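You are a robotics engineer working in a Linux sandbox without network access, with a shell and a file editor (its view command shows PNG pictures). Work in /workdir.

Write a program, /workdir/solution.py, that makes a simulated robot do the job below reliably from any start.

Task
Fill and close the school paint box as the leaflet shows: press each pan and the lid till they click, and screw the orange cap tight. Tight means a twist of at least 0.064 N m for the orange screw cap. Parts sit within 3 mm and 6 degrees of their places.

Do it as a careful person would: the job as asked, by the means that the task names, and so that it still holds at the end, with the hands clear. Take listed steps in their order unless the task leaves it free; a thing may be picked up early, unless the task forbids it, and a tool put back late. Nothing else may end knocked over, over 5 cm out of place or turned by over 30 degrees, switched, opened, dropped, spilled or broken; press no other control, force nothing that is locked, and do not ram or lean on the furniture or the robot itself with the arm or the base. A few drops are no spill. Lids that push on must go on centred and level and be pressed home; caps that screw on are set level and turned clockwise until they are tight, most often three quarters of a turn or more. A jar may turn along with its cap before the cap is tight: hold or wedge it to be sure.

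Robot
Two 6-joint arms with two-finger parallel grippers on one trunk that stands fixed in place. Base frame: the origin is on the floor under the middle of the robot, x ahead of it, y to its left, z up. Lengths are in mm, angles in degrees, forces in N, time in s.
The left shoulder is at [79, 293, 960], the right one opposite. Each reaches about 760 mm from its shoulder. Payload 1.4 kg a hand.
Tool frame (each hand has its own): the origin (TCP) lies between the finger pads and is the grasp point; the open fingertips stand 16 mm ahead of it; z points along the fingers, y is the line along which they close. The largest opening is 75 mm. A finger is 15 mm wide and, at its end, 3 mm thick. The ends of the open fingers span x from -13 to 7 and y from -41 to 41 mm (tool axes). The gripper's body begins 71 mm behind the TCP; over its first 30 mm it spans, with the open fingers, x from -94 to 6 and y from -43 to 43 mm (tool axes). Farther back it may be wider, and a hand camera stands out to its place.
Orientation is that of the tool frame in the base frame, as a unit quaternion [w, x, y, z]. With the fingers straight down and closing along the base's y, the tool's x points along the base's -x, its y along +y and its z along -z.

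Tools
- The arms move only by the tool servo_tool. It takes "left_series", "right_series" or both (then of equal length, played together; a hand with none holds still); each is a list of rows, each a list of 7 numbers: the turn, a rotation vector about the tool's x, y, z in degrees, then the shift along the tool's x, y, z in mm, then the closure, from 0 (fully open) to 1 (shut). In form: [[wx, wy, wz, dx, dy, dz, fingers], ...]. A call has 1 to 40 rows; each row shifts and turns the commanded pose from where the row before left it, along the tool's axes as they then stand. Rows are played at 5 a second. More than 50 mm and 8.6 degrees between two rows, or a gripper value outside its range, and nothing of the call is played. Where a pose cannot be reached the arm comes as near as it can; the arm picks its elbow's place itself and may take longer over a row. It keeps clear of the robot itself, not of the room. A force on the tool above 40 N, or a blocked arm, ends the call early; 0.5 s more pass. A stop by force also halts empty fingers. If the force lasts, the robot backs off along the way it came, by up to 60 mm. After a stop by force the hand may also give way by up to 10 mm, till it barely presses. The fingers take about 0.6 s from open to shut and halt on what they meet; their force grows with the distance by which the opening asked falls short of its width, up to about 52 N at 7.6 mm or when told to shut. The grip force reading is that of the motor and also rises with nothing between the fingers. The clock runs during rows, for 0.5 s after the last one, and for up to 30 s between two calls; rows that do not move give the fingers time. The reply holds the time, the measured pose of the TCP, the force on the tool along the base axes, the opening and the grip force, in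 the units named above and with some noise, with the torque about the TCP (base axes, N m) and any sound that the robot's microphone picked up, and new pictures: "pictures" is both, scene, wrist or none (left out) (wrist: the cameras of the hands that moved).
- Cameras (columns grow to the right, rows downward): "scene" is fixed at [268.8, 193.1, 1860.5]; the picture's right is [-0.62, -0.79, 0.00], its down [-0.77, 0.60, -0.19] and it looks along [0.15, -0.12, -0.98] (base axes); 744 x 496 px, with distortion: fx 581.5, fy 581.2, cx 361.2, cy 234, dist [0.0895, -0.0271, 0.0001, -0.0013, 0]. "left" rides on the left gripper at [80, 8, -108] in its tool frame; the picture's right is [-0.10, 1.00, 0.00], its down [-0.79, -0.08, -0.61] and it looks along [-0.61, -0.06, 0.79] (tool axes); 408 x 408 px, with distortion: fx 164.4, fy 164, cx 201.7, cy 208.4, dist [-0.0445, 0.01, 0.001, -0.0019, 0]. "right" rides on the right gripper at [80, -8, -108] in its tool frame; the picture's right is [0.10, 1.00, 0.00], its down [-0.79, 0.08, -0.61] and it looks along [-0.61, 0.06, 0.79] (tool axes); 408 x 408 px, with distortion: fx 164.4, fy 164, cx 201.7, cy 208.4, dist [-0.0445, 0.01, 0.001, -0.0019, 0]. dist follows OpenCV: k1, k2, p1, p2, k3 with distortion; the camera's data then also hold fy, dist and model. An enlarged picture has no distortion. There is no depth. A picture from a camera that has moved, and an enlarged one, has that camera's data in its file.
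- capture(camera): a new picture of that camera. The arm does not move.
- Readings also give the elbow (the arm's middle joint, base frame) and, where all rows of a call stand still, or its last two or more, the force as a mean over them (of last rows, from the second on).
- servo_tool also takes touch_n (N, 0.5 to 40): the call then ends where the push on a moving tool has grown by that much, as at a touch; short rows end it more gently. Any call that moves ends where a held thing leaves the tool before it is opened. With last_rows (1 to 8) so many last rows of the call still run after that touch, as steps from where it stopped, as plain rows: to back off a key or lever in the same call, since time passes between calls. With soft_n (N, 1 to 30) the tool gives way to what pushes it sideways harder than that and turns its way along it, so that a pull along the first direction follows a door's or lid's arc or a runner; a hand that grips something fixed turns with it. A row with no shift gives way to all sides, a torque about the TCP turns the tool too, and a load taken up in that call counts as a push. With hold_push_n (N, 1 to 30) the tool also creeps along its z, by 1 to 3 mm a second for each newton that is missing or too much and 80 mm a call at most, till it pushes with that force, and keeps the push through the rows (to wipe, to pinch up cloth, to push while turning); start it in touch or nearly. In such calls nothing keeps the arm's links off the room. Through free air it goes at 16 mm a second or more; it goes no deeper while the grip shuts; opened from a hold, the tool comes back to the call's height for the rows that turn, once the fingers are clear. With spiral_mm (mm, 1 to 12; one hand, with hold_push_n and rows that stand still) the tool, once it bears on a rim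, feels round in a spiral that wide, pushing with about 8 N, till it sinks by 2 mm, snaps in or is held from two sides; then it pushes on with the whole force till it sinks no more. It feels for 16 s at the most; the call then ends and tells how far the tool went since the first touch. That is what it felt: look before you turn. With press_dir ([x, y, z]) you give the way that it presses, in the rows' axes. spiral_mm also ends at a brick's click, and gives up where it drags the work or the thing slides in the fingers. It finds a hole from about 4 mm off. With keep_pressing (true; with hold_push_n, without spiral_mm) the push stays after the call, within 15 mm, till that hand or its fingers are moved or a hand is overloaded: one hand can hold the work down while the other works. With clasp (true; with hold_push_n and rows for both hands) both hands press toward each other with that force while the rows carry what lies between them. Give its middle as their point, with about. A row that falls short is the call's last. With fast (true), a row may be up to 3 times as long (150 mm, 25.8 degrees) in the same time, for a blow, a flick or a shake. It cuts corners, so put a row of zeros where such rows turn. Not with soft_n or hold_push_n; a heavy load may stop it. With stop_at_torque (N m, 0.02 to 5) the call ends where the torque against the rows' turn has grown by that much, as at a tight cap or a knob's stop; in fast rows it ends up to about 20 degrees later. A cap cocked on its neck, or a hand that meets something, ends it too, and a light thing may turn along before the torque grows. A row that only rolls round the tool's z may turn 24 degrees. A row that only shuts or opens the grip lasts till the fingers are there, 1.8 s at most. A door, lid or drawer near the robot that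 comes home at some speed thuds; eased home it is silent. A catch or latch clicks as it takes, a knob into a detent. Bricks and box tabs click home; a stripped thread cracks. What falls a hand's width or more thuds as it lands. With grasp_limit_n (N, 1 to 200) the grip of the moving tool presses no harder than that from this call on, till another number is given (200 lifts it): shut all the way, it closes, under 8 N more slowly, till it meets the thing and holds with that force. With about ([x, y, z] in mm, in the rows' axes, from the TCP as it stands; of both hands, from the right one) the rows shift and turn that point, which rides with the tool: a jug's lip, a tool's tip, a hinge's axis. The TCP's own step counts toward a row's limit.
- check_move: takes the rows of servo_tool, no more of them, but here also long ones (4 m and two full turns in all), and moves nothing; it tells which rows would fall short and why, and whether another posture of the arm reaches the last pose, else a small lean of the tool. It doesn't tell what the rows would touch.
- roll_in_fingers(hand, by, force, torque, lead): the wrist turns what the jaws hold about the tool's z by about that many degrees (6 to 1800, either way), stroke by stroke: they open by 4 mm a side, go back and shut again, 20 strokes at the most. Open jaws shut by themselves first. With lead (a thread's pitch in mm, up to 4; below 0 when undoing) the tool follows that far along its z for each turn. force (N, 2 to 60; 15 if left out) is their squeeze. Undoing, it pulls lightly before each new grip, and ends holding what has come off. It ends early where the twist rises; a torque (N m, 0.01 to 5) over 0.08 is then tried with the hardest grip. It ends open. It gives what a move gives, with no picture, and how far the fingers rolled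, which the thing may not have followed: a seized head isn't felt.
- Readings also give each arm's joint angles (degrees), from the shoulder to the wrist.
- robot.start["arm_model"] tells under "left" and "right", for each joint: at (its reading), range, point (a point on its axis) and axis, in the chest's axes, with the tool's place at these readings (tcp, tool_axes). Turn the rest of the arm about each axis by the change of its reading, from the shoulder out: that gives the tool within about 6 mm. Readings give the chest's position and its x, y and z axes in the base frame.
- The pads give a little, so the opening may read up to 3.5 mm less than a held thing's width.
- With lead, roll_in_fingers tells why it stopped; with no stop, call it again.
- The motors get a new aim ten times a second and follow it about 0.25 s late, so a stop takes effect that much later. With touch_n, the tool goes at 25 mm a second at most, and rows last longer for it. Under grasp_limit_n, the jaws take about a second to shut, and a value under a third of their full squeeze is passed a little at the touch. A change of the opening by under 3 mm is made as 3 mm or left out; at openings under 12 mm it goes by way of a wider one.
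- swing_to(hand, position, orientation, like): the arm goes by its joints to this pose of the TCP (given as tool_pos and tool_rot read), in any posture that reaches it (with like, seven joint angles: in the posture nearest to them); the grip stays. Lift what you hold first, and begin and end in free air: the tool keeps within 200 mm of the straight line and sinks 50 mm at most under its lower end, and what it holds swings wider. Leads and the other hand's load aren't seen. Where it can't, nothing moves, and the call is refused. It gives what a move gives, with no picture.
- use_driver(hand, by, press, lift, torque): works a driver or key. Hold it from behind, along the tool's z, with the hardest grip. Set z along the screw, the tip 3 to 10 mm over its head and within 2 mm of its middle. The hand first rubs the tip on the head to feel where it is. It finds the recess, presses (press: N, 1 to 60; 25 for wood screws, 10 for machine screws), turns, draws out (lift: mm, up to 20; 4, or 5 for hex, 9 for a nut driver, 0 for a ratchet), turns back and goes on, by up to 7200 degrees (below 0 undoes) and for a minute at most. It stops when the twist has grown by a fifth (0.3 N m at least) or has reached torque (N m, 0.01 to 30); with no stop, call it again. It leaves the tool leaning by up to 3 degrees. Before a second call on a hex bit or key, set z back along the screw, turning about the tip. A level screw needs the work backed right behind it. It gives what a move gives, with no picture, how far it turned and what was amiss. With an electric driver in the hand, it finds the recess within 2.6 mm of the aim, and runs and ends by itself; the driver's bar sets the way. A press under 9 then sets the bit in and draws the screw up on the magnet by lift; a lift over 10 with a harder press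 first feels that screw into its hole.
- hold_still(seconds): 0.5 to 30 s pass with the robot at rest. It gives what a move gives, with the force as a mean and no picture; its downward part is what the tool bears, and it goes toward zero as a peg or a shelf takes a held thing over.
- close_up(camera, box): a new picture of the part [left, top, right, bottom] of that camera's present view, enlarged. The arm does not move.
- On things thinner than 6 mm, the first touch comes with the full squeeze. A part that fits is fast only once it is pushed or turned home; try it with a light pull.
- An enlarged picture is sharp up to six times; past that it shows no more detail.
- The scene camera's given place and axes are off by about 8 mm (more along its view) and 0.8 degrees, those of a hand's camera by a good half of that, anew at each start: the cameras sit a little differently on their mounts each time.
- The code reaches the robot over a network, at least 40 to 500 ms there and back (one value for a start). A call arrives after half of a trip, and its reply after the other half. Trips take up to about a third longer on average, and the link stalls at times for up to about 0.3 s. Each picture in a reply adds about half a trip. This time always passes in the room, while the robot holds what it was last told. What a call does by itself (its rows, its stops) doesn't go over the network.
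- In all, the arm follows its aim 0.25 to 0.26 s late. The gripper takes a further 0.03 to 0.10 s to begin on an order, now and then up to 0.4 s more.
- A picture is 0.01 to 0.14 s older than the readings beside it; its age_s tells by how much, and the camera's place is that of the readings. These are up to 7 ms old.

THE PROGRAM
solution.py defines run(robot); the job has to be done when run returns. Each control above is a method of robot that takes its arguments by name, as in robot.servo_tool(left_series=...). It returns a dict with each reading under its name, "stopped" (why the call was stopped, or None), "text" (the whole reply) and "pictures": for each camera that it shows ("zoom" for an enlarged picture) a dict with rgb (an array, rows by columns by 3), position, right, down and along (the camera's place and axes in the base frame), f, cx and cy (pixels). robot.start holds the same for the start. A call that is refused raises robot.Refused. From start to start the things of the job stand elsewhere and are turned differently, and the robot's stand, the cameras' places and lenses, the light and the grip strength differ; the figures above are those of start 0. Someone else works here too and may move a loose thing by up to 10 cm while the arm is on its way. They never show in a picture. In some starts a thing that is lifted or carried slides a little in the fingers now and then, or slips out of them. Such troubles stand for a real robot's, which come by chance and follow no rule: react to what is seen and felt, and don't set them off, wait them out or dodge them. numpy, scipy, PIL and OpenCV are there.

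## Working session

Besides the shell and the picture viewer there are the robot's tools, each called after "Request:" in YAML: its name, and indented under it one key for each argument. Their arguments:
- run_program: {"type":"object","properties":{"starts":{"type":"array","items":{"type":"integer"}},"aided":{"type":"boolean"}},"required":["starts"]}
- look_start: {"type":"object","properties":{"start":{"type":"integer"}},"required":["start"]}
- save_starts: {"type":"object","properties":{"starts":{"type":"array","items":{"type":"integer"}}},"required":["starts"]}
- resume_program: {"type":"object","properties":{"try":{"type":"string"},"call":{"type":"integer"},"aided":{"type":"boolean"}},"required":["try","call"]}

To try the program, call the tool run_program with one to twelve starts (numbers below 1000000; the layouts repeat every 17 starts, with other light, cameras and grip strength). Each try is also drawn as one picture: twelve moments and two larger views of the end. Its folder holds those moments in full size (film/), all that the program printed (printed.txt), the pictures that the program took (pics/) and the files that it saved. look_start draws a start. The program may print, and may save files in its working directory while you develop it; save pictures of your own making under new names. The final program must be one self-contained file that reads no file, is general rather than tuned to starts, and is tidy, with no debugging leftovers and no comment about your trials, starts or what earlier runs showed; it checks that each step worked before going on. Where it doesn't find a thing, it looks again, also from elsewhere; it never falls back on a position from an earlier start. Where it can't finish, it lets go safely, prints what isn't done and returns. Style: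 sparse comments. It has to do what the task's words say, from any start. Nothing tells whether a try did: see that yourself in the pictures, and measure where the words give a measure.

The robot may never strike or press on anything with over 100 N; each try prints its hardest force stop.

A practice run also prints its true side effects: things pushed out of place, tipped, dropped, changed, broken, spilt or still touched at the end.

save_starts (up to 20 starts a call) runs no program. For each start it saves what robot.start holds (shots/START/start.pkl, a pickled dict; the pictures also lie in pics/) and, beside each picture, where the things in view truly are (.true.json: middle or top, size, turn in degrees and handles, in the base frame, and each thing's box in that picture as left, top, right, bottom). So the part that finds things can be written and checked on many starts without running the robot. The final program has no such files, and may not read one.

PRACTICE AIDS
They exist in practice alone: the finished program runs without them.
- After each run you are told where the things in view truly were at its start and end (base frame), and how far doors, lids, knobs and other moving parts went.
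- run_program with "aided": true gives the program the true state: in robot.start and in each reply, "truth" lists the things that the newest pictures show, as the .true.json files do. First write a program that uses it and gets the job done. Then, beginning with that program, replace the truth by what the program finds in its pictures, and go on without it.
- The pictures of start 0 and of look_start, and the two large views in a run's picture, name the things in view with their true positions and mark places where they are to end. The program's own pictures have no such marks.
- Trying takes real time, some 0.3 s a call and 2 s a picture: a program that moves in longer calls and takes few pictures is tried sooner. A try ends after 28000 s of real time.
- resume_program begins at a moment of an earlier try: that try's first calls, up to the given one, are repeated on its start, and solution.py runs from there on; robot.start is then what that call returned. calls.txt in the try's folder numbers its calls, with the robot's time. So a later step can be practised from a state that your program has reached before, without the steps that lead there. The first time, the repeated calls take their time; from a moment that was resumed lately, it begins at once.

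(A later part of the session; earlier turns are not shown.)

```bash
cd /workdir; ls runs | tail -15; wc -l src/*.py; cat src/50_arm.py
```

```text
028_start79
028_start82
029_start82
030_start68
030_start69
030_start70
030_start71
030_start72
030_start78
030_start80
030_start81
030_start83
030_start92
030_start96
030_start99
    29 src/00_head.py
   137 src/10_geom.py
   101 src/15_calib.py
   170 src/20_view.py
    40 src/25_hand.py
    61 src/30_box.py
    58 src/35_terrain.py
   216 src/40_shapes.py
   144 src/45_search.py
   153 src/46_spot.py
   267 src/50_arm.py
   101 src/55_grasp.py
    16 src/57_steps.py
   107 src/58_plan.py
   279 src/60_bench.py
   382 src/70_job.py
  2261 total


# ---------------------------------------------------------------- one arm

STIFFNESS = np.array([80e3, 80e3, 80e3, 10e3, 10e3, 10e3])  # N mm per radian
JOINT_LOW, JOINT_HIGH = np.array([[-100, -25, 25, -76, -75, -113], [100, 100, 160, 76, 75, 113]]) * DEG
# The corners of the gripper's body and of its camera, and how far each has to stay from the middle of the trunk.
BULK = np.r_[corners((-96, -46, -105), (8, 46, -66)), corners((80, -20, -124), (101, 20, -99))]
KEEP_OFF = np.repeat((175.0, 152.0), 8)


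def camera_pose(pic):
    axes = Rotation.from_matrix(np.transpose([pic["right"], pic["down"], pic["along"]]))
    return pose(axes.as_matrix(), pic["position"])


def between(a, b, shares):
    step, shares = gap(a, b), np.asarray(shares)[:, None]
    return pose(Rotation.from_rotvec(shares * step[3:]).as_matrix() @ a[:3, :3], a[:3, 3] + shares * step[:3])


def rows_between(hand, a, b):
    """The fewest rows that lead straight from one joint command to another."""
    for n in itertools.count(1):
        qs = np.linspace(a, b, n + 1)
        tools = chain(hand, qs)[0]
        steps = inv(tools[:-1]) @ tools[1:]
        shifts, turns = steps[:, :3, 3], log(steps) / DEG
        if norm(shifts).max() < 49 and norm(turns).max() < 8.5:
            return list(zip(qs[1:], np.c_[turns, shifts]))


class Arm:
    """Moves and looks with one arm. Poses given to it are true ones, in the box's frame.

    To the shared list clicks it adds 1 for each catch that it hears take, and -1 for each that lets go.
    """

    def __init__(self, robot, hand, box, clicks):
        self.robot, self.hand, self.clicks = robot, hand, clicks
        self.note(robot.start)
        self.aim, self.asked = self.q, self.opening
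        self.goal, self.trim, self.adrift, self.parked = self.q, np.zeros(6), True, False
        self.cal = Calibration(hand, box, inv(self.read) @ camera_pose(robot.start["pictures"][hand]))

    def note(self, reply):
        w, x, y, z = reply[self.hand + "_tool_rot"]
        self.read = pose(Rotation.from_quat([x, y, z, w]).as_matrix(), reply[self.hand + "_tool_pos"])
        self.q = joints(self.hand, self.read)[0]
        self.opening = reply[self.hand + "_gripper_width"]
        self.reply = reply
        self.listen(reply)

    def listen(self, reply):
        heard = " ".join(line for line in reply["text"].splitlines() if line.startswith("heard"))
        self.clicks += [1 if sound == "snap" else -1 for sound, _ in itertools.groupby(re.findall("snap|pop", heard))]

    def clicked_since(self, count):
        return self.clicks[count:][-1:] == [1]

    @property
    def tool(self):
        return self.cal.tool(self.q)

    def room(self, tool):
        """Joint readings for tool poses, and the margin to the arm's limits (mm or degrees; below 0: out of reach)."""
        q, spare = self.cal.joints(tool)
        bulk = apply(chain(self.hand, q)[0], BULK)[..., :2]
        trunk = (norm(np.maximum(abs(bulk) - (0, 260), 0)) - KEEP_OFF).min(-1)
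        return q, np.min([np.minimum(q - JOINT_LOW, JOINT_HIGH - q).min(-1) / DEG, spare, trunk], 0)

    def play(self, qs, opening=None, may_stop=False, **options):
        """Runs through these joint commands, one a row. If it may stop, returns why it did, or None."""
        self.asked = self.asked if opening is None else opening
        closure = float(np.clip(1 - self.asked / OPEN, 0, 1))
        path = [row for a, b in zip([self.aim, *qs], qs) for row in rows_between(self.hand, a, b)]
        for part in batches(path, 40):
            rows = [[*step.round(5).tolist(), closure] for _, step in part]
            self.note(self.robot.servo_tool(**{self.hand + "_series": rows}, **options))
            self.aim = part[-1][0]
            misses = np.array(re.findall(r"short by ([\d.]+) mm and ([\d.]+) deg", self.reply["text"]), float)
            self.adrift |= misses.size > 0
            stop = self.reply["stopped"] or ("out of reach" if (misses > 6).any() else None)
            if stop:
                self.aim, self.goal, self.trim, self.adrift = self.q, self.q, np.zeros(6), True
                if may_stop:
                    return stop
                raise Setback(stop)
        return None

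    def anchor(self):
        """Sets the commanded pose outright: at the start and after a stop it is known only roughly."""
        x, y, z, w = Rotation.from_matrix(self.read[:3, :3]).as_quat().tolist()
        with contextlib.suppress(self.robot.Refused):
            reply = self.robot.swing_to(hand=self.hand, position=self.read[:3, 3].tolist(), orientation=[w, x, y, z],
                                        like=self.reply[self.hand + "_joint angles"])
            self.aim, self.goal, self.trim, self.adrift = self.q, self.q, np.zeros(6), False
            self.note(reply)

    def follow(self, qs, opening=None, rest=1, **options):
        self.goal = qs[-1]
        return self.play(np.r_[qs, [qs[-1]] * rest].reshape(-1, 6) + self.trim if rest else qs + self.trim,
                         opening, **options)

    def line(self, start, end, pace):
        step = gap(start, end)
        n = int(max(norm(step[:3]) / pace, norm(step[3:]) / (7 * DEG))) + 1
        return self.cal.joints(between(start, end, np.arange(1, n + 1) / n))[0]

    def slide(self, *tools, pace=20, **options):
        """Goes straight from pose to pose, by pace mm a row."""
        stops = (self.cal.tool(self.goal),) + tools
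        return self.follow(np.concatenate([self.line(a, b, pace) for a, b in zip(stops, stops[1:])]), **options)

    def settle(self, within=0.7, tries=3):
        """Makes up for what the soft joints fall short of their goal."""
        for _ in range(tries):
            miss = gap(self.tool, self.cal.tool(self.goal))
            if norm(miss[:3]) < within and norm(miss[3:]) < 0.8 * DEG:
                break
            self.trim = self.trim + 0.8 * (self.goal - self.q)
            self.follow([self.goal])

    def nudge(self, step):
        """Adds a small step to all commands that follow."""
        tool = self.cal.tool(self.goal)
        self.trim = self.trim + self.cal.joints(moved(tool, step))[0] - self.cal.joints(tool)[0]

    def load(self, force, at, moment=(0, 0, 0)):
        """How far beyond its goal each joint must be sent for the tool to push with this force at a point."""
        wrench = np.r_[force, moment + np.cross(at - self.cal.tool(self.goal)[:3, 3], force)]
        return jacobian(self.hand, self.goal).T @ wrench / STIFFNESS

    def press(self, at, forces):
        """Pushes down at a point, harder and harder, until something clicks."""
        goal, trim, count = self.goal, self.trim, len(self.clicks)
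        for force in forces:
            self.goal = goal
            self.trim = trim + self.load(-force * Z, at)
            self.follow([goal], rest=2, may_stop=True)
            if self.clicked_since(count):
                break
        self.goal, self.trim = self.q, np.zeros(6)

    def dip(self, height, depth=0.0):
        """Rises by height and sinks slowly to depth below the goal: then friction acts alike each time."""
        tool = self.cal.tool(self.goal)
        levels = np.r_[np.multiply(height, (0.5, 1, 1))[:3 * (height > 0)], np.arange(height - 1.5, -depth, -1.5), -depth]
        self.follow(self.cal.joints(pose(tool[:3, :3], tool[:3, 3] + np.outer(levels, Z)))[0])

    def touch_down(self):
        for _ in range(6):
            height = self.tool[2, 3]
            self.slide(raised(self.cal.tool(self.goal), -5), pace=2.6)
            if height - self.tool[2, 3] < 2.5:
                break

    def let_go(self, opening, push=0.7):
        """Takes all strain but a light push out of the arm, so that it drags nothing along, and opens the fingers."""
        self.goal = self.q
        self.trim = self.load(-push * Z, self.tool[:3, 3])
        self.follow([self.goal], rest=0, may_stop=True)
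        for _ in range(3):
            self.grip(opening, 2, may_stop=True)
            if self.opening > opening - 1.5:
                break
        self.trim = np.zeros(6)

    def rise(self, height, **options):
        self.slide(backed(self.cal.tool(self.goal), height), pace=12, **options)

    def grip(self, opening, rows=1, **options):
        return self.play([self.aim] * rows, opening, **options)

    def look(self, points=None, margin=0.0):
        """An enlarged picture that holds the points, or the whole view."""
        lens, box = self.robot.start["pictures"][self.hand], np.array([0, 0, 408, 408])
        if points is not None:
            local = apply(inv(self.cal.camera(self.q)), np.reshape(points, (-1, 3)))
            depth = np.maximum(local[:, 2:], 20)
            flat = np.clip(local[:, :2] / depth, -1.5, 1.5)
            uv = flat * (1 + lens["dist"][0] * (flat ** 2).sum(1, keepdims=True)) * lens["f"] + (lens["cx"], lens["cy"])
            pad = margin * lens["f"] / depth * (1 + (flat ** 2).sum(1, keepdims=True))
            low, high = np.clip((uv - pad).min(0), 0, 408), np.clip((uv + pad).max(0), 0, 408)
            half = np.clip((high - low).max() / 2, 34, 204)
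            middle = np.clip((low + high) / 2, half, 408 - half)
            box = np.r_[middle - half, middle + half]
        reply = self.robot.close_up(camera=self.hand, box=[int(b) for b in box])
        self.listen(reply)
        pic = reply["pictures"]["zoom"]
        q = joints(self.hand, camera_pose(pic) @ inv(self.cal.seat))[0]
        view = View(pic, self.cal.camera(q))
        view.q, view.arm, view.tool, view.opening = q, self, self.cal.tool(q), self.opening
        view.block_fingers(view.tool, self.opening)
        return view

    def travel(self, tool, terrain, carried=None, opening=None, above=35.0):
        """Goes to a pose in free air. An empty hand that is stopped on the way rises and sets out once more."""
        self.cal.unpin()
        for last in (carried is not None, True):
            if self.adrift:
                self.anchor()
            self.trim = np.zeros(6)
            if not self.follow(self.route(tool, terrain, carried, opening, above), opening, may_stop=not last):
                return
            self.slide(moved(self.tool, (25, 0, 50)), may_stop=True)

    def route(self, tool, terrain, carried, opening, above):
        """The way by the joints to a pose, with the shoulder raised to stay above everything."""
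        end = self.cal.joints(tool)[0]
        rough = self.cal.tool(self.goal + np.linspace(0, 1, 30)[:, None] * (end - self.goal))
        steps = gap(rough[:-1], rough[1:])
        n = int(np.maximum(norm(steps[:, :3]) / 40, norm(steps[:, 3:]) / (8 * DEG)).sum()) + 2
        qs = self.goal + np.linspace(0, 1, n + 1)[:, None] * (end - self.goal)
        points = hand_points(max(self.asked, opening or 0))
        points = points if carried is None else np.r_[points, carried]
        swept = apply(self.cal.tool(qs), points)
        clear = terrain.clearance(swept)
        way = np.r_[0, np.cumsum(norm(np.diff(swept, axis=0)).max(1))]
        wanted = np.minimum(above, np.minimum(clear[0] + 0.5 * way, clear[-1] + 0.5 * (way[-1] - way)))
        lift = np.maximum(wanted - clear, 0)
        lift[1:-1] = np.maximum(lift, 0.6 * ndimage.maximum_filter1d(lift, 3))[1:-1]
        qs[:, 1] -= lift / np.maximum(norm(chain(self.hand, qs)[0][:, :2, 3] - arm_root(self.hand)[:2]) - 60, 120)
        return qs[1:]

    def vantages(self, target, distance, terrain, slant=20.0, above=25.0):
        """Tool poses that see the target slant degrees off the fingers' direction, their lines of sight and costs."""
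        yaw, tilt = np.meshgrid(np.arange(-135, 136, 15), np.arange(-30, 46, 7.5))
        turns = facing(yaw.ravel(), tilt.ravel())
        spot = self.cal.seat[:3, 3] + distance * (rot(Y, -slant * DEG) @ Z)
        tools = pose(turns, target - turns @ spot)
        q, margin = self.room(tools)
        good = (margin > 0) & (terrain.clearance(apply(tools, hand_points(self.asked))) > above)
        sight = unit(target - (tools @ self.cal.seat)[:, :3, 3])
        return tools[good], sight[good], abs(q - self.goal).max(-1)[good] / (300 * DEG) + 1.2 * np.exp(-margin[good] / 10)

    def find_fingers(self):
        """Learns the camera's seat from the open fingers in its picture."""
        mount = self.cal.mount()
        view = self.look(apply(self.tool, finger_sections(OPEN)[:, :3].reshape(-1, 3)), 6)
        view.cam, view.clear[2:-2, 2:-2] = mount, 1
        shift = carry_over(view.eye, np.zeros(3))
        outline = finger_outline(OPEN)
        fit = Fit(lambda *_: outline, [view], np.eye(4), shift @ np.diag(sigmas(5, 0.4) ** 2) @ shift.T,
                  (8, 6, 4, 3, 2, 1, 0.7, 0.5))
        if fit.share > 0.65:
            self.cal.add_mount(inv(fit.pose) @ mount, shift.T @ fit.info @ shift / 2)
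        return fit.share > 0.65

    def find_box(self, view, edges, learn=True):
        """Corrects the view's camera pose by the box's edges in it. Returns whether they were found."""
        shift = carry_over(view.eye, np.zeros(3))
        doubt = shift @ self.cal.doubt(view.q) @ shift.T
        fit = Fit(lambda *_: edges, [view], np.eye(4), 4 * doubt, (4, 3, 2, 1, 1))
        if fit.share < 0.85 and fit.count > 150:
            for start in box_guesses(view, 50, 2.0)[:3]:
                wide = Fit(lambda *_: edges, [view], start, 9 * doubt + np.diag(sigmas(4, 1) ** 2), (8, 6, 4, 2, 1, 1), np.eye(4))
                fit = max(fit, wide, key=lambda f: f.support)
        view.fit = fit
        if fit.share < (0.5 if norm(fit.pose[:3, 3]) < 8 else 0.75) or fit.support < 60:
            return False
        shift = carry_over(view.eye, fit.pose[:3, 3])
        view.cam = inv(fit.pose) @ view.cam
        if learn and fit.share > 0.7:
            self.cal.add_camera(view.q, view.cam, shift.T @ fit.info @ shift)
        view.tool = view.cam @ inv(self.cal.mount())
        return True
```

```bash
cd /workdir; cat src/58_plan.py src/60_bench.py
```

```text
# ---------------------------------------------------------------- planning transfers

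TRANSFER = 3.5  # the cost of picking a part up once more
# place: the part's pose; grasp: the tool's pose in its frame; hold: its pose in tool axes once it is pinched.
Pick = collections.namedtuple("Pick", "cost arm place grasp hold width")


def slant(tools):
    """The cost of fitting a part in with the hand leaning, when the camera sees the box at a flat angle."""
    return (np.arccos(np.clip(-tools[..., 2, 2], -1, 1)) / (30 * DEG)) ** 3


def free_spots(terrain, shape, near, most=14):
    """Places on the board with room to put a part down, beginning with those nearest to a point."""
    room = int(norm(np.sort(shape.half)[1:])) + 7
    spots = grid(BOARD[0] + room, BOARD[1] - room, 0, 6.0).reshape(-1, 3)
    spots = spots[terrain.widened(room).at(spots) < 1]
    spots, kept = spots[np.argsort(norm(spots - near))], []
    while len(spots) and len(kept) < most:
        kept.append(spots[0])
        spots = spots[norm(spots - spots[0]) > 35 + 4 * len(kept)]
    return np.reshape(kept, (-1, 3))


class Plan:
    """The cheapest chain of transfers that takes a part to its goal.

    On the way the part may be put down on the board, to be turned over or taken up by the other hand.
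    togo holds the cost that remains from each free spot and way of resting there.
    """

    def __init__(self, arms, terrain, shape, goal):
        self.arms, self.shape, self.grasps = arms, shape, grasps_of(shape)
        self.terrain, self.roomy, self.goals = terrain, terrain.widened(3), goal @ pose(shape.turns)
        self.spots = free_spots(terrain, shape, apply(inv(arms[0].cal.box), [(430, 0, 752)])[0])
        grasps, turns = self.grasps, facing(YAWS[:, None], TILTS)
        tools = self.goals[:, None] @ grasps.tools
        self.finish = np.array([(strain(arm, tools, grasps.widths, terrain, (1, 7), 2) + slant(tools)).min(0) for arm in arms])
        tools = pose(turns, self.spots[:, None, None] + 16 * Z - turns @ NIP)
        hands = np.stack([strain(arm, tools, grasps.widths.max(), self.roomy, (10, 16), 6) for arm in arms], 1).astype(np.float32)
        self.togo, level = np.full((len(self.spots), len(RESTS)), np.inf, np.float32), grasps.level
        for _ in range(4):
            put = np.full((len(arms), len(grasps.grasp)), np.inf)
            for hand, togo in zip(hands, self.togo):
                put = np.minimum(put, (hand[..., grasps.tilt] + togo[grasps.rests]).min(1))
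            self.onward = self.best_for_grasps(put + grasps.stance_costs)
            held = (np.minimum(self.finish, self.onward) + grasps.costs + TRANSFER)[:, grasps.grasp] + grasps.stance_costs
            for hand, togo in zip(hands, self.togo):
                taken = (hand[..., grasps.tilt[level]] + held[:, None, level].astype(np.float32)).min(0)
                np.minimum.at(togo, grasps.rests[:, level].ravel(), taken.ravel())

    def best_for_grasps(self, costs):
        best = np.full(self.finish.shape, np.inf)
        for row, values in zip(best, costs):
            np.minimum.at(row, self.grasps.grasp, values)
        return best

    def first_grasp(self, place, direct=True, shun=()):
        """The best way to pick the part up, with less room to spare if need be."""
        later = (np.minimum(self.finish, self.onward) if direct else self.onward) + self.grasps.costs
        for margin in (3, 1, 0):
            pick = self.pick(place, self.terrain.widened(margin), later, shun)
            if np.isfinite(pick.cost):
                return pick
        raise Failure(f"no hand can take the {self.shape.name} to its place")

    def pick(self, place, terrain, later, shun):
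        """Where the part is hard to get at, the hand may come in a little askew. It shuns the grasps that failed."""
        grasps, places, options = self.grasps, place @ pose(self.shape.turns), []
        square = places[:, None] @ grasps.tools
        for twist, lean in itertools.product((0, -5, 5, -10, 10), (0, -2.5, 2.5)):
            turns = rot(Z, twist * DEG) @ square[..., :3, :3] @ rot(Y, lean * DEG)
            tools = pose(turns, square[..., :3, 3] + (square[..., :3, :3] - turns) @ NIP)
            now = np.array([strain(arm, tools, grasps.widths, terrain, (0, 7, 14)) for arm in self.arms])
            costs = now + later[:, None] + abs(twist) / 8
            for arm, failed in shun:
                costs[self.arms.index(arm)] += 0.5 + 2.5 * np.exp(-(norm(turns - failed[:3, :3]).max(-1) / 0.4) ** 2)
            best = side, turn, k = np.unravel_index(costs.argmin(), costs.shape)
            options.append(Pick(costs[best], self.arms[side], places[turn], inv(places[turn]) @ tools[turn, k],
                                inv(grasps.tools[k]), grasps.widths[k]))
            if len(options) == 1 and now[best] < 3.5 and np.isfinite(costs[best]):
                break
        return min(options, key=lambda option: option.cost)

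    def to_goal(self, arm, hold, width):
        """The cost of taking the held part to its goal, and its pose there."""
        tools = self.goals @ inv(hold)
        costs = strain(arm, pose(None, Z) @ tools, width, self.terrain, (0, 7), -3) + slant(tools)
        return costs.min(), self.goals[costs.argmin()]

    def to_spot(self, part):
        """The cost of going on by way of the board, and the held part's pose as it is put down there."""
        arm, hold, width = part.holder, part.hold, part.width
        closing = hold[1, :3]
        turns = RESTS[:, None] @ rot(closing, np.arange(-45, 46, TURN_STEP) * DEG)
        face, fall, _ = settling(self.shape, turns[..., 2, :])
        rest, lean = np.nonzero((face == np.arange(len(RESTS))[:, None] % 6) & np.isfinite(fall) & (abs(turns @ closing)[..., 2] < 0.3))
        turns = turns[rest, lean]
        heights = -(turns[:, 2] @ np.concatenate(self.shape.hulls).T).min(1)
        places = pose(turns, self.spots[:, None] + heights[:, None] * Z)
        costs = strain(arm, places @ inv(hold), width, self.roomy, (0, 10, 16), 2) + fall[rest, lean]
        costs += np.minimum(self.togo[:, self.grasps.kinds[rest]], 99)
        if not np.isfinite(costs).any():
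            return np.inf, part.pose
        return costs.min(), places[np.unravel_index(costs.argmin(), costs.shape)]


# ---------------------------------------------------------------- the bench and what is on it

IN_FRONT = (500.0, 40.0, 752.0)  # the middle of the table area in which the box is looked for


class Part:
    """A loose part: where it lies, or which arm holds it and how, and the colours seen of its paint."""

    def __init__(self, shape, place):
        self.shape, self.pose = shape, place
        self.holder, self.width, self.home, self.paints = None, 0.0, False, []
        self.hold, self.first_hold, self.taken_hold, self.views = None, None, None, []

    @property
    def spot(self):
        return self.pose[:3, 3]

    @property
    def shortfall(self):
        """How much narrower than the part the opening of the hand that holds it is."""
        return self.width * (1 - self.shape.squash) - self.holder.opening

    def cover(self, terrain):
        for hull in self.shape.hulls:
            terrain.add(apply(self.pose, hull))

    @property
    def paint(self):
        return np.median(self.paints, 0)

    def unlikeness(self, other):
        return paint_distance(self.paint, other.paint) if self.paints and other.paints else 0.1

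    def note_paint(self, view, place):
        paint = paint_seen(view, place) if self.shape is PAN and place[2, 2] > 0.7 else None
        if paint is not None:
            self.paints.append(paint)


class Bench:
    """Both arms, and what is known of the things in front of them."""

    def __init__(self, robot):
        self.robot, self.parts, self.clicks = robot, [], []
        self.arms = [Arm(robot, hand, pose(None, IN_FRONT), self.clicks) for hand in HANDS]
        self.fixed = furniture(pose(None, IN_FRONT))
        self.surveyed = False

    def terrain(self, without=None):
        terrain = self.fixed.copy()
        for part in self.parts:
            if part is not without and part.holder is None:
                part.cover(terrain)
        return terrain

    def airspace(self):
        """The terrain with room to spare, raised everywhere while the place of some part is unknown."""
        terrain = self.terrain().widened(10)
        return Terrain(np.maximum(terrain.height, 30 if self.surveyed else 60)) if self.missing() else terrain

    def held(self):
        return next((part for part in self.parts if part.holder), None)

    def missing(self):
        have = collections.Counter(part.shape for part in self.parts)
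        return list((collections.Counter(step.shape for step in STEPS) - have).elements())

    def park(self, arm):
        side = SIDE[arm.hand]
        if not arm.parked:
            arm.travel(inv(arm.cal.box) @ pose(facing(side * 50, 10), (245, side * 520, 930)), self.airspace(), opening=OPEN)
        arm.parked = True

    def use(self, arm):
        for other in self.arms:
            if other is not arm:
                self.park(other)
        arm.parked = False
        return arm

    def nearest_arm(self, point):
        return self.arms[int(apply(self.arms[0].cal.box, [point])[0, 1] < 0)]

    def go_and_see(self, arm, point, distance, earlier=()):
        """Takes the arm to where it sees the point, steeply and unlike the earlier lines of sight."""
        terrain, options = self.airspace(), []
        for scale, slant in itertools.product((1, 1.3, 1.7), (20, 5)):
            tools, sight, cost = arm.vantages(point, scale * distance, terrain, slant)
            cost += 3 * (1 + sight[:, 2]) + 1.2 * (scale - 1) + (slant < 20) * 0.1
            for before in earlier:
                cost += 2 * np.exp(-(norm(sight - before) / 0.4) ** 2)
            options += zip(cost, tools, sight)
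        if not options:
            raise Failure("there is no place to look from")
        _, tool, sight = min(options, key=lambda option: option[0])
        with contextlib.suppress(Setback):
            self.use(arm).travel(tool, terrain, opening=OPEN)
        return sight

    def landmarks(self, view):
        """The edges of the box and of the pans that have clicked into it, as far as no part hides them."""
        pans = [part for part in self.parts if part.home and part.shape is PAN]
        frames = BOX_EDGES
        for pan in pans:
            frames = frames[(abs(frames.points - pan.spot)[:, :2] > np.divide(PAN_SLOT, 2) + 0.5).any(1)]
        cakes = [PAN.edges(view, pan.pose).placed(pan.pose) for pan in pans]
        edges = Edges.join([frames] + [cake[cake.points[:, 2] > 17.5][::2] for cake in cakes])
        for part in self.parts:
            place = view.tool @ part.hold if part.holder is view.arm else part.pose
            if norm(place[:2, 3]) < 220:
                edges = edges[~part.shape.hides(place, view.eye, edges.points + 0.7 * unit(view.eye - edges.points))]
        return edges

    def sight_box(self, arm, middle=None, radius=0.0, learn=True):
        """A picture of the box, with the camera's pose corrected by it if view.sure.

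        A picture of just a part of it also pins the arm's calibration there.
        """
        view = arm.look(corners((-62, -110, 10), (62, 110, 10)), 5) if middle is None else arm.look(middle, radius)
        view.sure = arm.find_box(view, self.landmarks(view), learn)
        if view.sure and middle is not None:
            arm.cal.pin(view.q, view.cam)
        return view

    def landmarks_seen(self, view):
        """Those landmarks that show in a view, and those that should but do not."""
        edges, _, _, strength = find_steps(view, self.landmarks(view), 0.7)
        return edges[strength > 3.5 * view.grain], edges[strength <= 3.5 * view.grain]

    def covered_spots(self, view):
        """Points in the box where something unknown hides the landmarks, each with a score."""
        lost = self.landmarks_seen(view)[1].points
        near = norm(lost[:, None] - lost) < 18
        return [(some.sum() / 30, view.on_plane(view.pixels(lost[some].mean(0))[0], 20)) for some in near]

    def locate_box(self):
        earlier = []
        for arm, shift in zip(self.arms * 3, (0, 0, 150, -150, 300, -300)):
            earlier.append(self.go_and_see(arm, shift * Y, 380, earlier))
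            wide = arm.look(shift * Y, 260)
            for guess in box_guesses(wide, 200 + abs(shift), 3.0):
                close = arm.look(apply(guess, corners((-62, -110, 10), (62, 110, 10))), 25)
                fit = Fit(lambda *_: BOX_EDGES, [close], guess, sigmas(15, 4), (10, 8, 6, 4, 2, 1, 1))
                if fit.share > 0.75 and fit.support > 100:
                    box = pose(None, IN_FRONT + fit.pose[:3, 3] * (1, 1, 0))
                    for each in self.arms:
                        each.cal.box = box
                    self.fixed = furniture(box)
                    return
        raise Failure("the box was not found")

    def start_up(self):
        for arm in self.arms:
            self.park(arm)
            arm.find_fingers()
        self.locate_box()
        for arm in self.arms:
            earlier = []
            for distance in (260, 200, 380, 200, 260):
                earlier.append(self.go_and_see(arm, 0 * X, distance, earlier))
                self.sight_box(arm)
            if len(arm.cal.sightings) < 3:
                raise Failure(f"the {arm.hand} camera does not make out the box")

    def views_of(self, point, distance, radius, count=2):
        """Pictures of a point from several sides. In the box, its landmarks are masked out."""
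        arm, earlier, views = self.nearest_arm(point), [], []
        for _ in range(count):
            earlier.append(self.go_and_see(arm, point, distance, earlier))
            pinned = over_box(point) and self.sight_box(arm, point, 110).sure
            views.append(arm.look(point, radius))
            if pinned:
                marks = self.landmarks_seen(views[-1])[0]
                for spot, along in zip(marks.points, marks.along):
                    views[-1].block([spot - 2 * along, spot + 2 * along], 0.2)
        return views

    def add(self, shape, views, fit):
        """Takes a part into the list, unless it is there already."""
        if any(norm(part.spot - fit.pose[:3, 3]) < 12 for part in self.parts):
            return
        part = Part(shape, fit.pose)
        for k, view in enumerate(views):
            part.note_paint(view, fit.seen_by(view, k))
        if shape not in self.missing():
            twins = [other for other in self.parts if other.shape is shape and not other.home]
            if not twins:
                return
            self.parts.remove(min(twins, key=part.unlikeness))
        self.parts.append(part)

    def inspect(self, point):
        views = self.views_of(point, 210, 42)
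        found = identify(views, point)
        if found:
            self.add(found[0], views, found[1])

    def explained(self, point):
        """Whether a known part accounts for edges around this point."""
        return any((abs(apply(inv(part.pose), [point])[0]) < part.shape.half + 9 * (not part.home)).all() for part in self.parts)

    def scan(self, points, least=0.35, earlier=()):
        """Looks at the table around these points, and inspects what it finds there until no part is missing."""
        tiles, spots = [], []
        for point in points:
            arm = self.nearest_arm(point)
            self.go_and_see(arm, point, 300, earlier)
            view = self.sight_box(arm) if norm(point) < 300 else None
            if view and view.sure and norm(point) < 120 and self.surveyed:
                spots += self.covered_spots(view)
            tiles.append((arm.look(point, 125), point))
        for view, _ in tiles:
            view.cam = view.arm.cal.camera(view.q)
        for shape in STREAKS:
            streaks = [streak(view, point, 150, *STREAKS[shape][:2]) for view, point in tiles if shape in self.missing()]
            for length, place in sorted(streaks, key=lambda found: -found[0])[:3]:
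                if length and shape in self.missing():
                    radius = norm(shape.half) + 15
                    views = self.views_of(place[:3, 3], 2 * radius, radius)
                    fit = fit_long(shape, views, place[:3, 3])
                    if fit and fit.share > 0.55:
                        self.add(shape, views, fit)
        spots += [(score * (0.6 if point[0] < -232 else 1), point) for view, middle in tiles
                  for score, point in enclosed_spots(view, middle, 150) if -260 < point[0] < 165 and not over_box(point, 12)]
        queue = []
        for score, point in sorted(spots, key=lambda spot: -spot[0]):
            if score > least and not self.explained(point) and all(norm(point - other) > 24 for other in queue):
                queue.append(point)
        count = len(self.missing())
        for point in sorted(queue[:count], key=lambda p: p[1]) + queue[count:count + 8]:
            if any(shape in SKETCHES for shape in self.missing()) and not self.explained(point):
                self.inspect(point)

    def survey(self):
        """Searches the whole table, each time from other places, until all parts are found."""
        for shift, least, earlier in ((0, 0.35, ()), (75, 0.25, [-Z]), (-40, 0.2, [unit(X - Z)])):
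            if self.missing():
                rows = [y + shift for y in (380, 230, 80, -80, -230, -380)] + [-455] * (shift > 0)
                self.scan([np.array([x, y, 0.0]) for y in rows for x in (-145, 40)], least, earlier)
        if self.missing():
            raise Failure("not found: " + ", ".join(shape.name for shape in self.missing()))
        self.surveyed = True

    def look_in_box(self, part):
        """Measures the pose of a part that is in the box about where it was thought to be. Returns whether it is."""
        shape, terrain, radius = part.shape, self.terrain(part), norm(part.shape.half) + 18
        views, model = self.views_of(part.spot, max(210, 2 * radius), radius, 3), unhidden(shape, terrain)
        fit = seat_fit(shape, terrain, views, part.pose)
        if fit.share < 0.8:
            starts = [track(shape, view, part.pose, sigmas(3, 5), axis, model).pose for view in views for axis in (X, Y, Z)]
            fit = max((Fit(model, views, start, sigmas(4, 8), (4, 3, 2, 1, 0.7), slack=0.3) for start in [part.pose] + starts),
                      key=lambda each: each.merit)
        found = fit.share > (0.4 if shape is LID else 0.6)
        part.pose = fit.pose if found else part.pose
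        return found

    def look_again(self, part):
        """Finds a part anew that is not, or may not be, as it was last seen."""
        point = part.spot * (1, 1, 0) + (18 if over_box(part.spot) else 6) * Z
        if over_box(point) and part in self.parts and self.look_in_box(part):
            return
        self.parts = [other for other in self.parts if other is not part]
        if part.shape in SKETCHES:
            self.inspect(point)
        for offsets in ([0 * X], [90 * Y, -90 * Y]):
            if self.missing():
                self.scan([point * (1, 1, 0) + offset for offset in offsets])
        self.survey()

    def part_for(self, step):
        """The part that a step asks for. Pans are told apart by matching all their colours at once."""
        parts = [part for part in self.parts if part.shape is step.shape and not part.home]
        if step.shape is not PAN:
            return parts[0]
        names = list(PAINTS)[-len(parts):]
        costs = [[paint_distance(part.paint, PAINTS[name]) ** 2 if part.paints else 0 for part in parts] for name in names]
        return parts[linear_sum_assignment(costs)[1][0]]
```

```bash
cd /workdir; cat src/70_job.py
```

```text
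# ---------------------------------------------------------------- the job

HOVER = 3.0  # how far above the rim of its place a part is lined up
PUSHES = (7, 14, 20, 26)
THREAD = 3.0  # how far the cap sinks as it is screwed down
CAP_TIPS, CAP_OPENING = 25.0, 50.0  # the fingertips' height and the opening between two strokes on the cap
TAPS = [0.62 * np.sqrt(k) * rot(Z, 2.4 * k) @ X for k in (0, *range(18))]  # where it is aimed on each further try


def widest_opening(tool, width, terrain, gaps):
    """The widest of the openings, each a gap more than the width, at which the fingers meet nothing new."""
    room = [terrain.clearance(apply(tool, hand_points(width + extra))) for extra in (0, *gaps)]
    fitting = itertools.takewhile(lambda k: room[k + 1] > min(room[0] - 1, 0), range(len(gaps)))
    return min(width + gaps[max(fitting, default=0)], OPEN)


def lift_for(shape, place):
    """How far a part has to be above a place to be clear of what stands around it."""
    return 52 if shape is LID and over_box(place[:3, 3]) else 29


def is_in_place(place, step):
    shape, miss = step.shape, place[:3, 3] - step.goal[:3, 3]
    if shape in (CAP, BRUSH):
        angle = np.arccos(min(place[:3, 2] @ step.goal[:3, 2], 1))
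    else:
        angle = angle_between(place[:3, :3], step.goal[:3, :3], shape.turns)
    return norm(miss[:2]) < 3 and -5 < miss[2] < 2.5 and angle < min(6 * DEG, 3 / shape.half.max())


class Job:
    def __init__(self, robot):
        self.bench, self.done, self.heard = Bench(robot), {}, 0

    @property
    def clicked(self):
        return self.bench.arms[0].clicked_since(self.heard)

    def carry_out(self):
        self.bench.start_up()
        self.bench.survey()
        for step in STEPS:
            if step.shape is LID:
                self.review()
            self.fit_in(step)

    def review(self):
        """Makes sure that all parts have stayed in their places."""
        for step in STEPS[:-1]:
            part = self.done[step.name]
            if step.shape is PAN and sum(self.bench.clicks) < len(PAINTS):
                with contextlib.suppress(Setback):
                    self.poke(part, step)
            elif step.shape not in (PAN, WELL):
                arm = self.bench.nearest_arm(part.spot)
                self.bench.go_and_see(arm, part.spot, 230)
                if self.seat_seen(arm, part, part.pose).share < 0.8:
                    part.home = False
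                    self.fit_in(step, self.done.pop(step.name))

    def fit_in(self, step, doubted=None):
        """Moves the step's part, one transfer at a time, until it is home."""
        bench, part, failed, pokes = self.bench, doubted, [], 0
        self.heard = len(bench.clicks)
        for _ in range(16):
            try:
                if doubted:
                    self.recover(part, step)
                part, doubted = part if self.clicked and part else bench.held() or bench.part_for(step), None
                if self.clicked and step.shape in CLICKING and not part.holder:
                    part.pose, part.home = step.goal, True
                elif part.holder or pokes > 2 or not is_in_place(part.pose, step):
                    pokes = 0
                    self.transfer(part, step, failed)
                elif step.shape in CLICKING:
                    pokes += 1
                    self.poke(part, step)
                elif step.shape is CAP:
                    self.tighten(part, step)
                else:
                    part.pose, part.home = step.goal, True
                if part.home:
                    self.done[step.name] = part
                    return
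            except Setback:
                doubted = part
        raise Failure(f"the {step.name} does not go in")

    def transfer(self, part, step, failed):
        """Takes a part to its goal, or else to a spot on the board from which that is easier."""
        plan = self.plan_for(part, step)
        if not part.holder and not self.take(part, plan, step, failed):
            return
        direct, goal = plan.to_goal(part.holder, part.hold, part.width)
        known = part is self.bench.part_for(step) and (part.shape is not PAN or part.paints)
        if not (known and direct <= min(plan.to_spot(part)[0], 99) and self.insert(part, plan, step, goal)):
            self.put_down(part, plan)

    def plan_for(self, part, step):
        for arm in self.bench.arms:
            arm.cal.unpin()
        return Plan(self.bench.arms, self.bench.terrain(part), part.shape, step.goal)

    def recover(self, part, step):
        """Gets the hands into free air, and finds out where the part is."""
        seated = self.clicked and step.shape in CLICKING
        if part.holder and (seated or part.shortfall > 6):
            part.pose, part.holder = part.holder.tool @ part.hold, None
        for arm in self.bench.arms:
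            if not arm.parked:
                if part.holder is not arm and arm.asked == 0:
                    arm.let_go(min(max(arm.opening + 6, 20), OPEN))
                arm.slide(raised(arm.tool, lift_for(part.shape, arm.tool) + 6), pace=12, may_stop=True)
        if not part.holder and not seated:
            self.bench.look_again(part)

    def find(self, arm, part, place, first=False):
        """The pose in which the arm's camera sees a part that is expected about a place, at its last known height."""
        ray = place[:3, 3] - arm.cal.camera(arm.q)[:3, 3]
        place, spread = moved(place, ray * (part.spot[2] - place[2, 3]) / ray[2]), sigmas((4, 4, 2), (2, 2, 5))
        model = unhidden(part.shape, self.bench.terrain(part))
        view = arm.look(apply(place, part.shape.corners), 12 if first else 6)
        fit = track(part.shape, view, place, spread, Z, model)
        if first and fit.share < 0.65:
            view = arm.look(apply(place, part.shape.corners), 30)
            fit = max(fit, track(part.shape, view, place, 1.5 * spread, Z, model, 25), key=lambda each: each.share)
        stranger = Part(part.shape, fit.pose)
        stranger.note_paint(view, fit.pose)
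        if fit.share < (0.35 if part.shape is LID else 0.5) or (norm(gap(place, fit.pose)[:3]) > 10 and part.unlikeness(stranger) > 0.1):
            raise Setback("the part is not where it was")
        part.paints += stranger.paints
        return fit.pose

    def take(self, part, plan, step, failed):
        """Picks a part up. Returns False if, seen from close by, it lies so that another grasp is needed."""
        _, arm, expected, grasp, hold, part.width = plan.first_grasp(part.pose, part.shape is not PAN or bool(part.paints), failed)
        failed.append((arm, expected @ grasp))
        opening = widest_opening(expected @ grasp, part.width, plan.roomy, (7, 10, 14))
        self.bench.use(arm).travel(backed(expected @ grasp, 32), self.bench.airspace(), opening=opening)
        if over_box(part.spot):
            self.bench.sight_box(arm, part.spot, 110)
        place = self.find(arm, part, expected, True)
        if norm(gap(expected, place)[3:]) > 12 * DEG or arm.room(place @ grasp)[1] < -4:
            part.pose = place
            return False
        for height in (12, 0, 0):
            if norm(gap(arm.tool, place @ grasp)[:3]) < 1.2:
                break
            arm.slide(backed(place @ grasp, height), pace=10 if height else 4)
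            arm.settle(1.0)
            place = self.find(arm, part, place)
        arm.grip(0, grasp_limit_n=step.grip)
        part.pose, part.holder, part.views = place, arm, []
        if abs(part.shortfall - 1.5) > 4.5:
            part.holder = None
            arm.let_go(opening)
            raise Setback("the fingers missed the part")
        part.hold = part.first_hold = part.taken_hold = moved(hold, gap(hold, inv(arm.tool) @ place) * (1, 0, 1, 0, 1, 0))
        arm.slide(raised(arm.cal.tool(arm.goal), lift_for(part.shape, place)), pace=12)
        self.check_hold(part)
        failed.pop()
        return True

    def check_hold(self, part):
        """Measures how the part sits between the fingers, from all pictures since it last slid.

        The pictures tell little of its distance, so it is taken to slide only as its weight pulls it.
        """
        arm, model = part.holder, unhidden(part.shape, self.bench.terrain(), True)
        if part.shortfall > 6:
            raise Setback("the part has slipped out")
        view = arm.look(apply(arm.tool @ part.hold, part.shape.corners), 7)
        view.cam, view.frame = arm.cal.mount(), view.tool
        across = np.r_[np.cross(Y, unit(part.hold[:3, 3] - view.eye)), 0, 0, 0]
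        spread = np.diag(sigmas(0.4, (0.7, 2.5, 0.7)) ** 2) + np.outer(across, across)
        steady = Fit(model, [view], part.hold, spread, (1.5, 1, 0.7))
        if steady.share < 0.8:
            up = np.r_[view.tool[2, :3] * (1, 0, 1), 0, 0, 0]
            loose = spread + 16 * np.outer(up, up) + np.diag(sigmas(0, (0, 8, 0)) ** 2)
            slid = track(part.shape, view, part.hold, loose, Y, model)
            if slid.share > 0.6 and slid.merit > steady.merit + 0.2 * steady.count and gap(part.taken_hold, slid.pose) @ up < 3:
                part.hold, part.first_hold, part.views = slid.pose, slid.pose, []
        part.views = part.views[-3:] + [view]
        part.hold = Fit(model, part.views, part.hold, spread, (1.5, 1, 0.7), part.first_hold).pose

    def bring(self, part, place):
        carried = apply(part.hold, part.shape.rim)
        part.holder.travel(place @ inv(part.hold), self.bench.airspace(), carried, above=20)
        self.check_hold(part)

    def release(self, part, terrain, gaps):
        """Lets go and rises in stages, opening wider as the room allows, so that nothing is lifted along."""
        arm, terrain = part.holder, terrain.widened(2)
        part.pose, part.holder = arm.tool @ part.hold, None
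        arm.let_go(widest_opening(arm.tool, part.width, terrain, gaps), 1.5 if self.clicked else 0.7)
        for height in (5, 7, 20):
            wedged = arm.opening > arm.asked + 1.5
            wider = widest_opening(arm.tool, part.width, terrain, gaps)
            arm.rise(height, opening=max(wider, arm.opening + 4 if wedged else arm.asked))

    def put_down(self, part, plan):
        arm = part.holder
        arm.cal.unpin()
        place = plan.to_spot(part)[1]
        self.bring(part, raised(place, 24))
        arm.slide(raised(place, 3) @ inv(part.hold), pace=6)
        arm.touch_down()
        self.release(part, plan.terrain, (7, 10, 16))
        part.pose = raised(part.pose, place[2, 3] - part.spot[2])
        if np.sort(abs(part.pose[2, :3]))[1] > 0.12:
            self.bench.look_again(part)

    def offset(self, part, place):
        """The step from where the held part is seen to be to the given pose."""
        self.check_hold(part)
        view = self.bench.sight_box(part.holder, place[:3, 3], max(75, norm(part.shape.half)), False)
        miss = gap(view.tool @ part.hold, place)
        if norm(miss[:3]) > 25:
            raise Setback("the part is far off its place")
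        return miss

    def insert(self, part, plan, step, goal):
        """Sets the held part into its place, presses it if it has to click, and lets go. Returns whether it went in."""
        arm, aims, above = part.holder, iter(TAPS), raised(goal, lift_for(part.shape, goal))
        self.bring(part, above)
        if not any(self.bench.sight_box(arm, goal[:3, 3], radius).sure for radius in (110, 170)):
            return False
        for _ in range(3):
            if not np.isfinite(plan.to_goal(arm, part.hold, part.width)[0]):
                break
            arm.slide(above @ inv(part.hold))
            arm.settle(2.0)
            self.line_up(part, raised(goal, step.depth + HOVER))
            if self.feel_in(part, goal, step.depth, itertools.islice(aims, 6)):
                if part.shape in CLICKING and not self.clicked:
                    arm.press(goal[:3, 3], PUSHES)
                self.release(part, plan.terrain, (3.5, 5, 7, 10))
                part.pose = goal
                if part.shape not in CLICKING and self.seat_seen(arm, part, goal).share < 0.85:
                    raise Setback("the part may not be in its place")
                return True
            arm.slide(raised(arm.tool, lift_for(part.shape, goal) - 10), pace=6)
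            self.check_hold(part)
        return False

    def line_up(self, part, place):
        arm = part.holder
        arm.slide(raised(place, 10) @ inv(part.hold), raised(place, -2) @ inv(part.hold), pace=2.5)
        for _ in range(4):
            miss = self.offset(part, place)
            if abs(miss[:2]).max() < 0.6 and abs(miss[2]) < 2 and abs(miss[3:]).max() * norm(part.shape.half) < 0.8:
                break
            arm.nudge(0.8 * carry_over(place[:3, 3], arm.tool[:3, 3]) @ miss)
            arm.dip(8)

    def feel_in(self, part, goal, depth, aims):
        """Sets the part down lightly, again and again and aiming anew each time, until it sinks past the rim."""
        arm, floor = part.holder, -0.55 * depth
        arm.dip(0, HOVER + depth + 3)
        for aim in (*aims, None):
            miss = self.offset(part, goal)
            if self.clicked or (miss[2] > floor and norm(miss[:2]) < 3):
                return True
            if aim is None or norm(miss[:2]) > 8:
                return False
            floor = min(floor, max(miss[2], -depth - 2) + 0.6 * depth)
            # The part rests on the rim, so its height shows how far off its distance from the camera is.
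            sight = unit(goal[:3, 3] - arm.cal.camera(arm.q)[:3, 3])
            miss[:3] += aim - sight * np.clip(miss[2] + depth, -1.5, 1.5) * sight[2] / (sight[2] ** 2 + 0.4)
            arm.nudge(0.8 * carry_over(goal[:3, 3], arm.tool[:3, 3]) @ (miss * (1, 1, 0, 0, 0, 1)))
            arm.dip(depth + 10)

    def seat_seen(self, arm, part, place):
        """The fit of a part to a place in the box, as the arm's camera sees it from where it is."""
        self.bench.sight_box(arm, place[:3, 3], max(75, norm(part.shape.half)), False)
        return seat_fit(part.shape, self.bench.terrain(part), [arm.look(apply(place, part.shape.corners), 8)], place)

    def poke(self, part, step):
        """Presses a part that lies in its place home, with the shut fingertips."""
        arms, terrain = self.bench.arms, self.bench.terrain().widened(3)
        top = np.r_[step.goal[:2, 3], terrain.at(part.spot)]
        turns = facing(YAWS[:, None], TILTS[TILTS >= 0]).reshape(-1, 3, 3)
        tools = pose(turns, top + 6 * Z - turns @ (3, 0, TIP))
        costs = np.array([strain(arm, tools, 0, terrain, (0, 0), 2) + slant(tools) + arm.parked for arm in arms])
        side, k = np.unravel_index(costs.argmin(), costs.shape)
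        if not np.isfinite(costs[side, k]):
            return
        arm = self.bench.use(arms[side])
        arm.travel(raised(tools[k], 15), self.bench.airspace(), opening=0)
        self.bench.sight_box(arm, top, 110)
        arm.slide(tools[k], pace=4)
        arm.settle()
        arm.touch_down()
        arm.press(top, PUSHES)
        arm.slide(raised(arm.tool, 30), pace=10)
        arm.grip(OPEN)
        if not self.clicked:
            raise Setback("the part does not click")

    def stroke_for(self, cap, axis):
        """The arm and the tool poses about the cap's axis, in clockwise order, that turn it best."""
        terrain, options = self.bench.terrain(cap).widened(1), []
        turns = facing(-np.arange(48)[:, None] * TURN_STEP, TILTS)
        tools = pose(turns, -turns @ NIP)
        tools[..., 2, 3] = CAP_TIPS - (turns[..., 2, :] @ finger_sections(0)[0, :3].reshape(-1, 3).T).min(-1)
        for arm in self.bench.arms:
            worst = costs = strain(arm, axis @ tools, 2 * CAP.half[0], terrain, (0, 12, 18), 4) + slant(tools) / 2
            for length in range(1, 19):
                worst = np.maximum(worst, np.roll(costs, -length, 0))
                first, tilt = np.unravel_index(worst.argmin(), worst.shape)
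                options.append((worst.min() + 16 / length, arm, np.roll(tools[:, tilt], -first, 0)[:length + 1]))
        cost, arm, stroke = min(options, key=lambda option: option[0])
        if not np.isfinite(cost):
            raise Failure("no hand can turn the cap")
        return arm, stroke

    def tighten(self, cap, step):
        """Turns the cap stroke by stroke until it has sunk and twice in a row stops the turn at once."""
        axis, halfway = pose(None, step.goal[:3, 3] * (1, 1, 0)), raised(step.goal, -THREAD / 2)
        arm, stroke = self.stroke_for(cap, axis)
        self.bench.use(arm).travel(raised(axis, 25) @ stroke[0], self.bench.airspace(), opening=CAP_OPENING)
        stops = 0
        for _ in range(30):
            fit = self.seat_seen(arm, cap, halfway)
            if fit.share < 0.6:
                raise Setback("the cap is not on its neck")
            cap.pose, axis = pose(None, fit.pose[:3, 3]), pose(None, fit.pose[:3, 3] * (1, 1, 0))
            if stops > 1 and cap.spot[2] < halfway[2, 3] + 0.3:
                arm.rise(20)
                cap.home = True
                return
            stopped, turned = self.turn_cap(arm, axis @ stroke, cap)
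            stops = stops + 1 if stopped and turned < 4 else 0
            arm.let_go(CAP_OPENING)
            arm.rise(14)
            arm.follow(arm.cal.joints(raised(axis, 14) @ stroke[:max(turned, 1)][::-1])[0])
        raise Failure("the cap does not get tight")

    def turn_cap(self, arm, stroke, cap):
        """One stroke with a light push. Returns whether the twist stopped it, and after how many of its poses."""
        for height in (12, 0):
            arm.slide(raised(stroke[0], height), pace=6)
            arm.settle(1.0)
        self.bench.sight_box(arm, cap.spot, 75, False)
        arm.slide(stroke[0], pace=6)
        arm.settle()
        if arm.grip(0, may_stop=True, grasp_limit_n=20) or abs(arm.opening + 1.2 - 2 * CAP.half[0]) > 2:
            return False, 0
        start, commands = arm.tool, []
        for arm.goal in arm.cal.joints(stroke)[0]:
            commands.append(arm.goal + arm.trim + arm.load(-3 * Z, cap.spot))
        arm.play(commands[:1] * 2)
        stop = arm.play(commands[1:] + commands[-1:] * 2, may_stop=True, stop_at_torque=0.16)
        return "torque" in (stop or ""), round(-gap(start, arm.tool)[5] / (TURN_STEP * DEG))

    def left_to_do(self):
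        return [step for step in STEPS if step.name not in self.done]

    def stand_clear(self):
        """Puts down whatever is still held, and takes the arms away."""
        troubles, part = (Failure, Setback, self.bench.robot.Refused), self.bench.held()
        if part:
            with contextlib.suppress(*troubles):
                self.put_down(part, self.plan_for(part, self.left_to_do()[0]))
        for arm in self.bench.arms:
            if arm.asked == 0:
                with contextlib.suppress(*troubles):
                    arm.touch_down()
                    arm.let_go(min(arm.opening + 8, OPEN))
            with contextlib.suppress(*troubles):
                self.bench.park(arm)


def run(robot):
    job = Job(robot)
    try:
        job.carry_out()
    except (Failure, Setback, robot.Refused) as reason:
        print(f"Stopped: {reason}. Not done:", ", ".join(step.name for step in job.left_to_do()))
    job.stand_clear()
```

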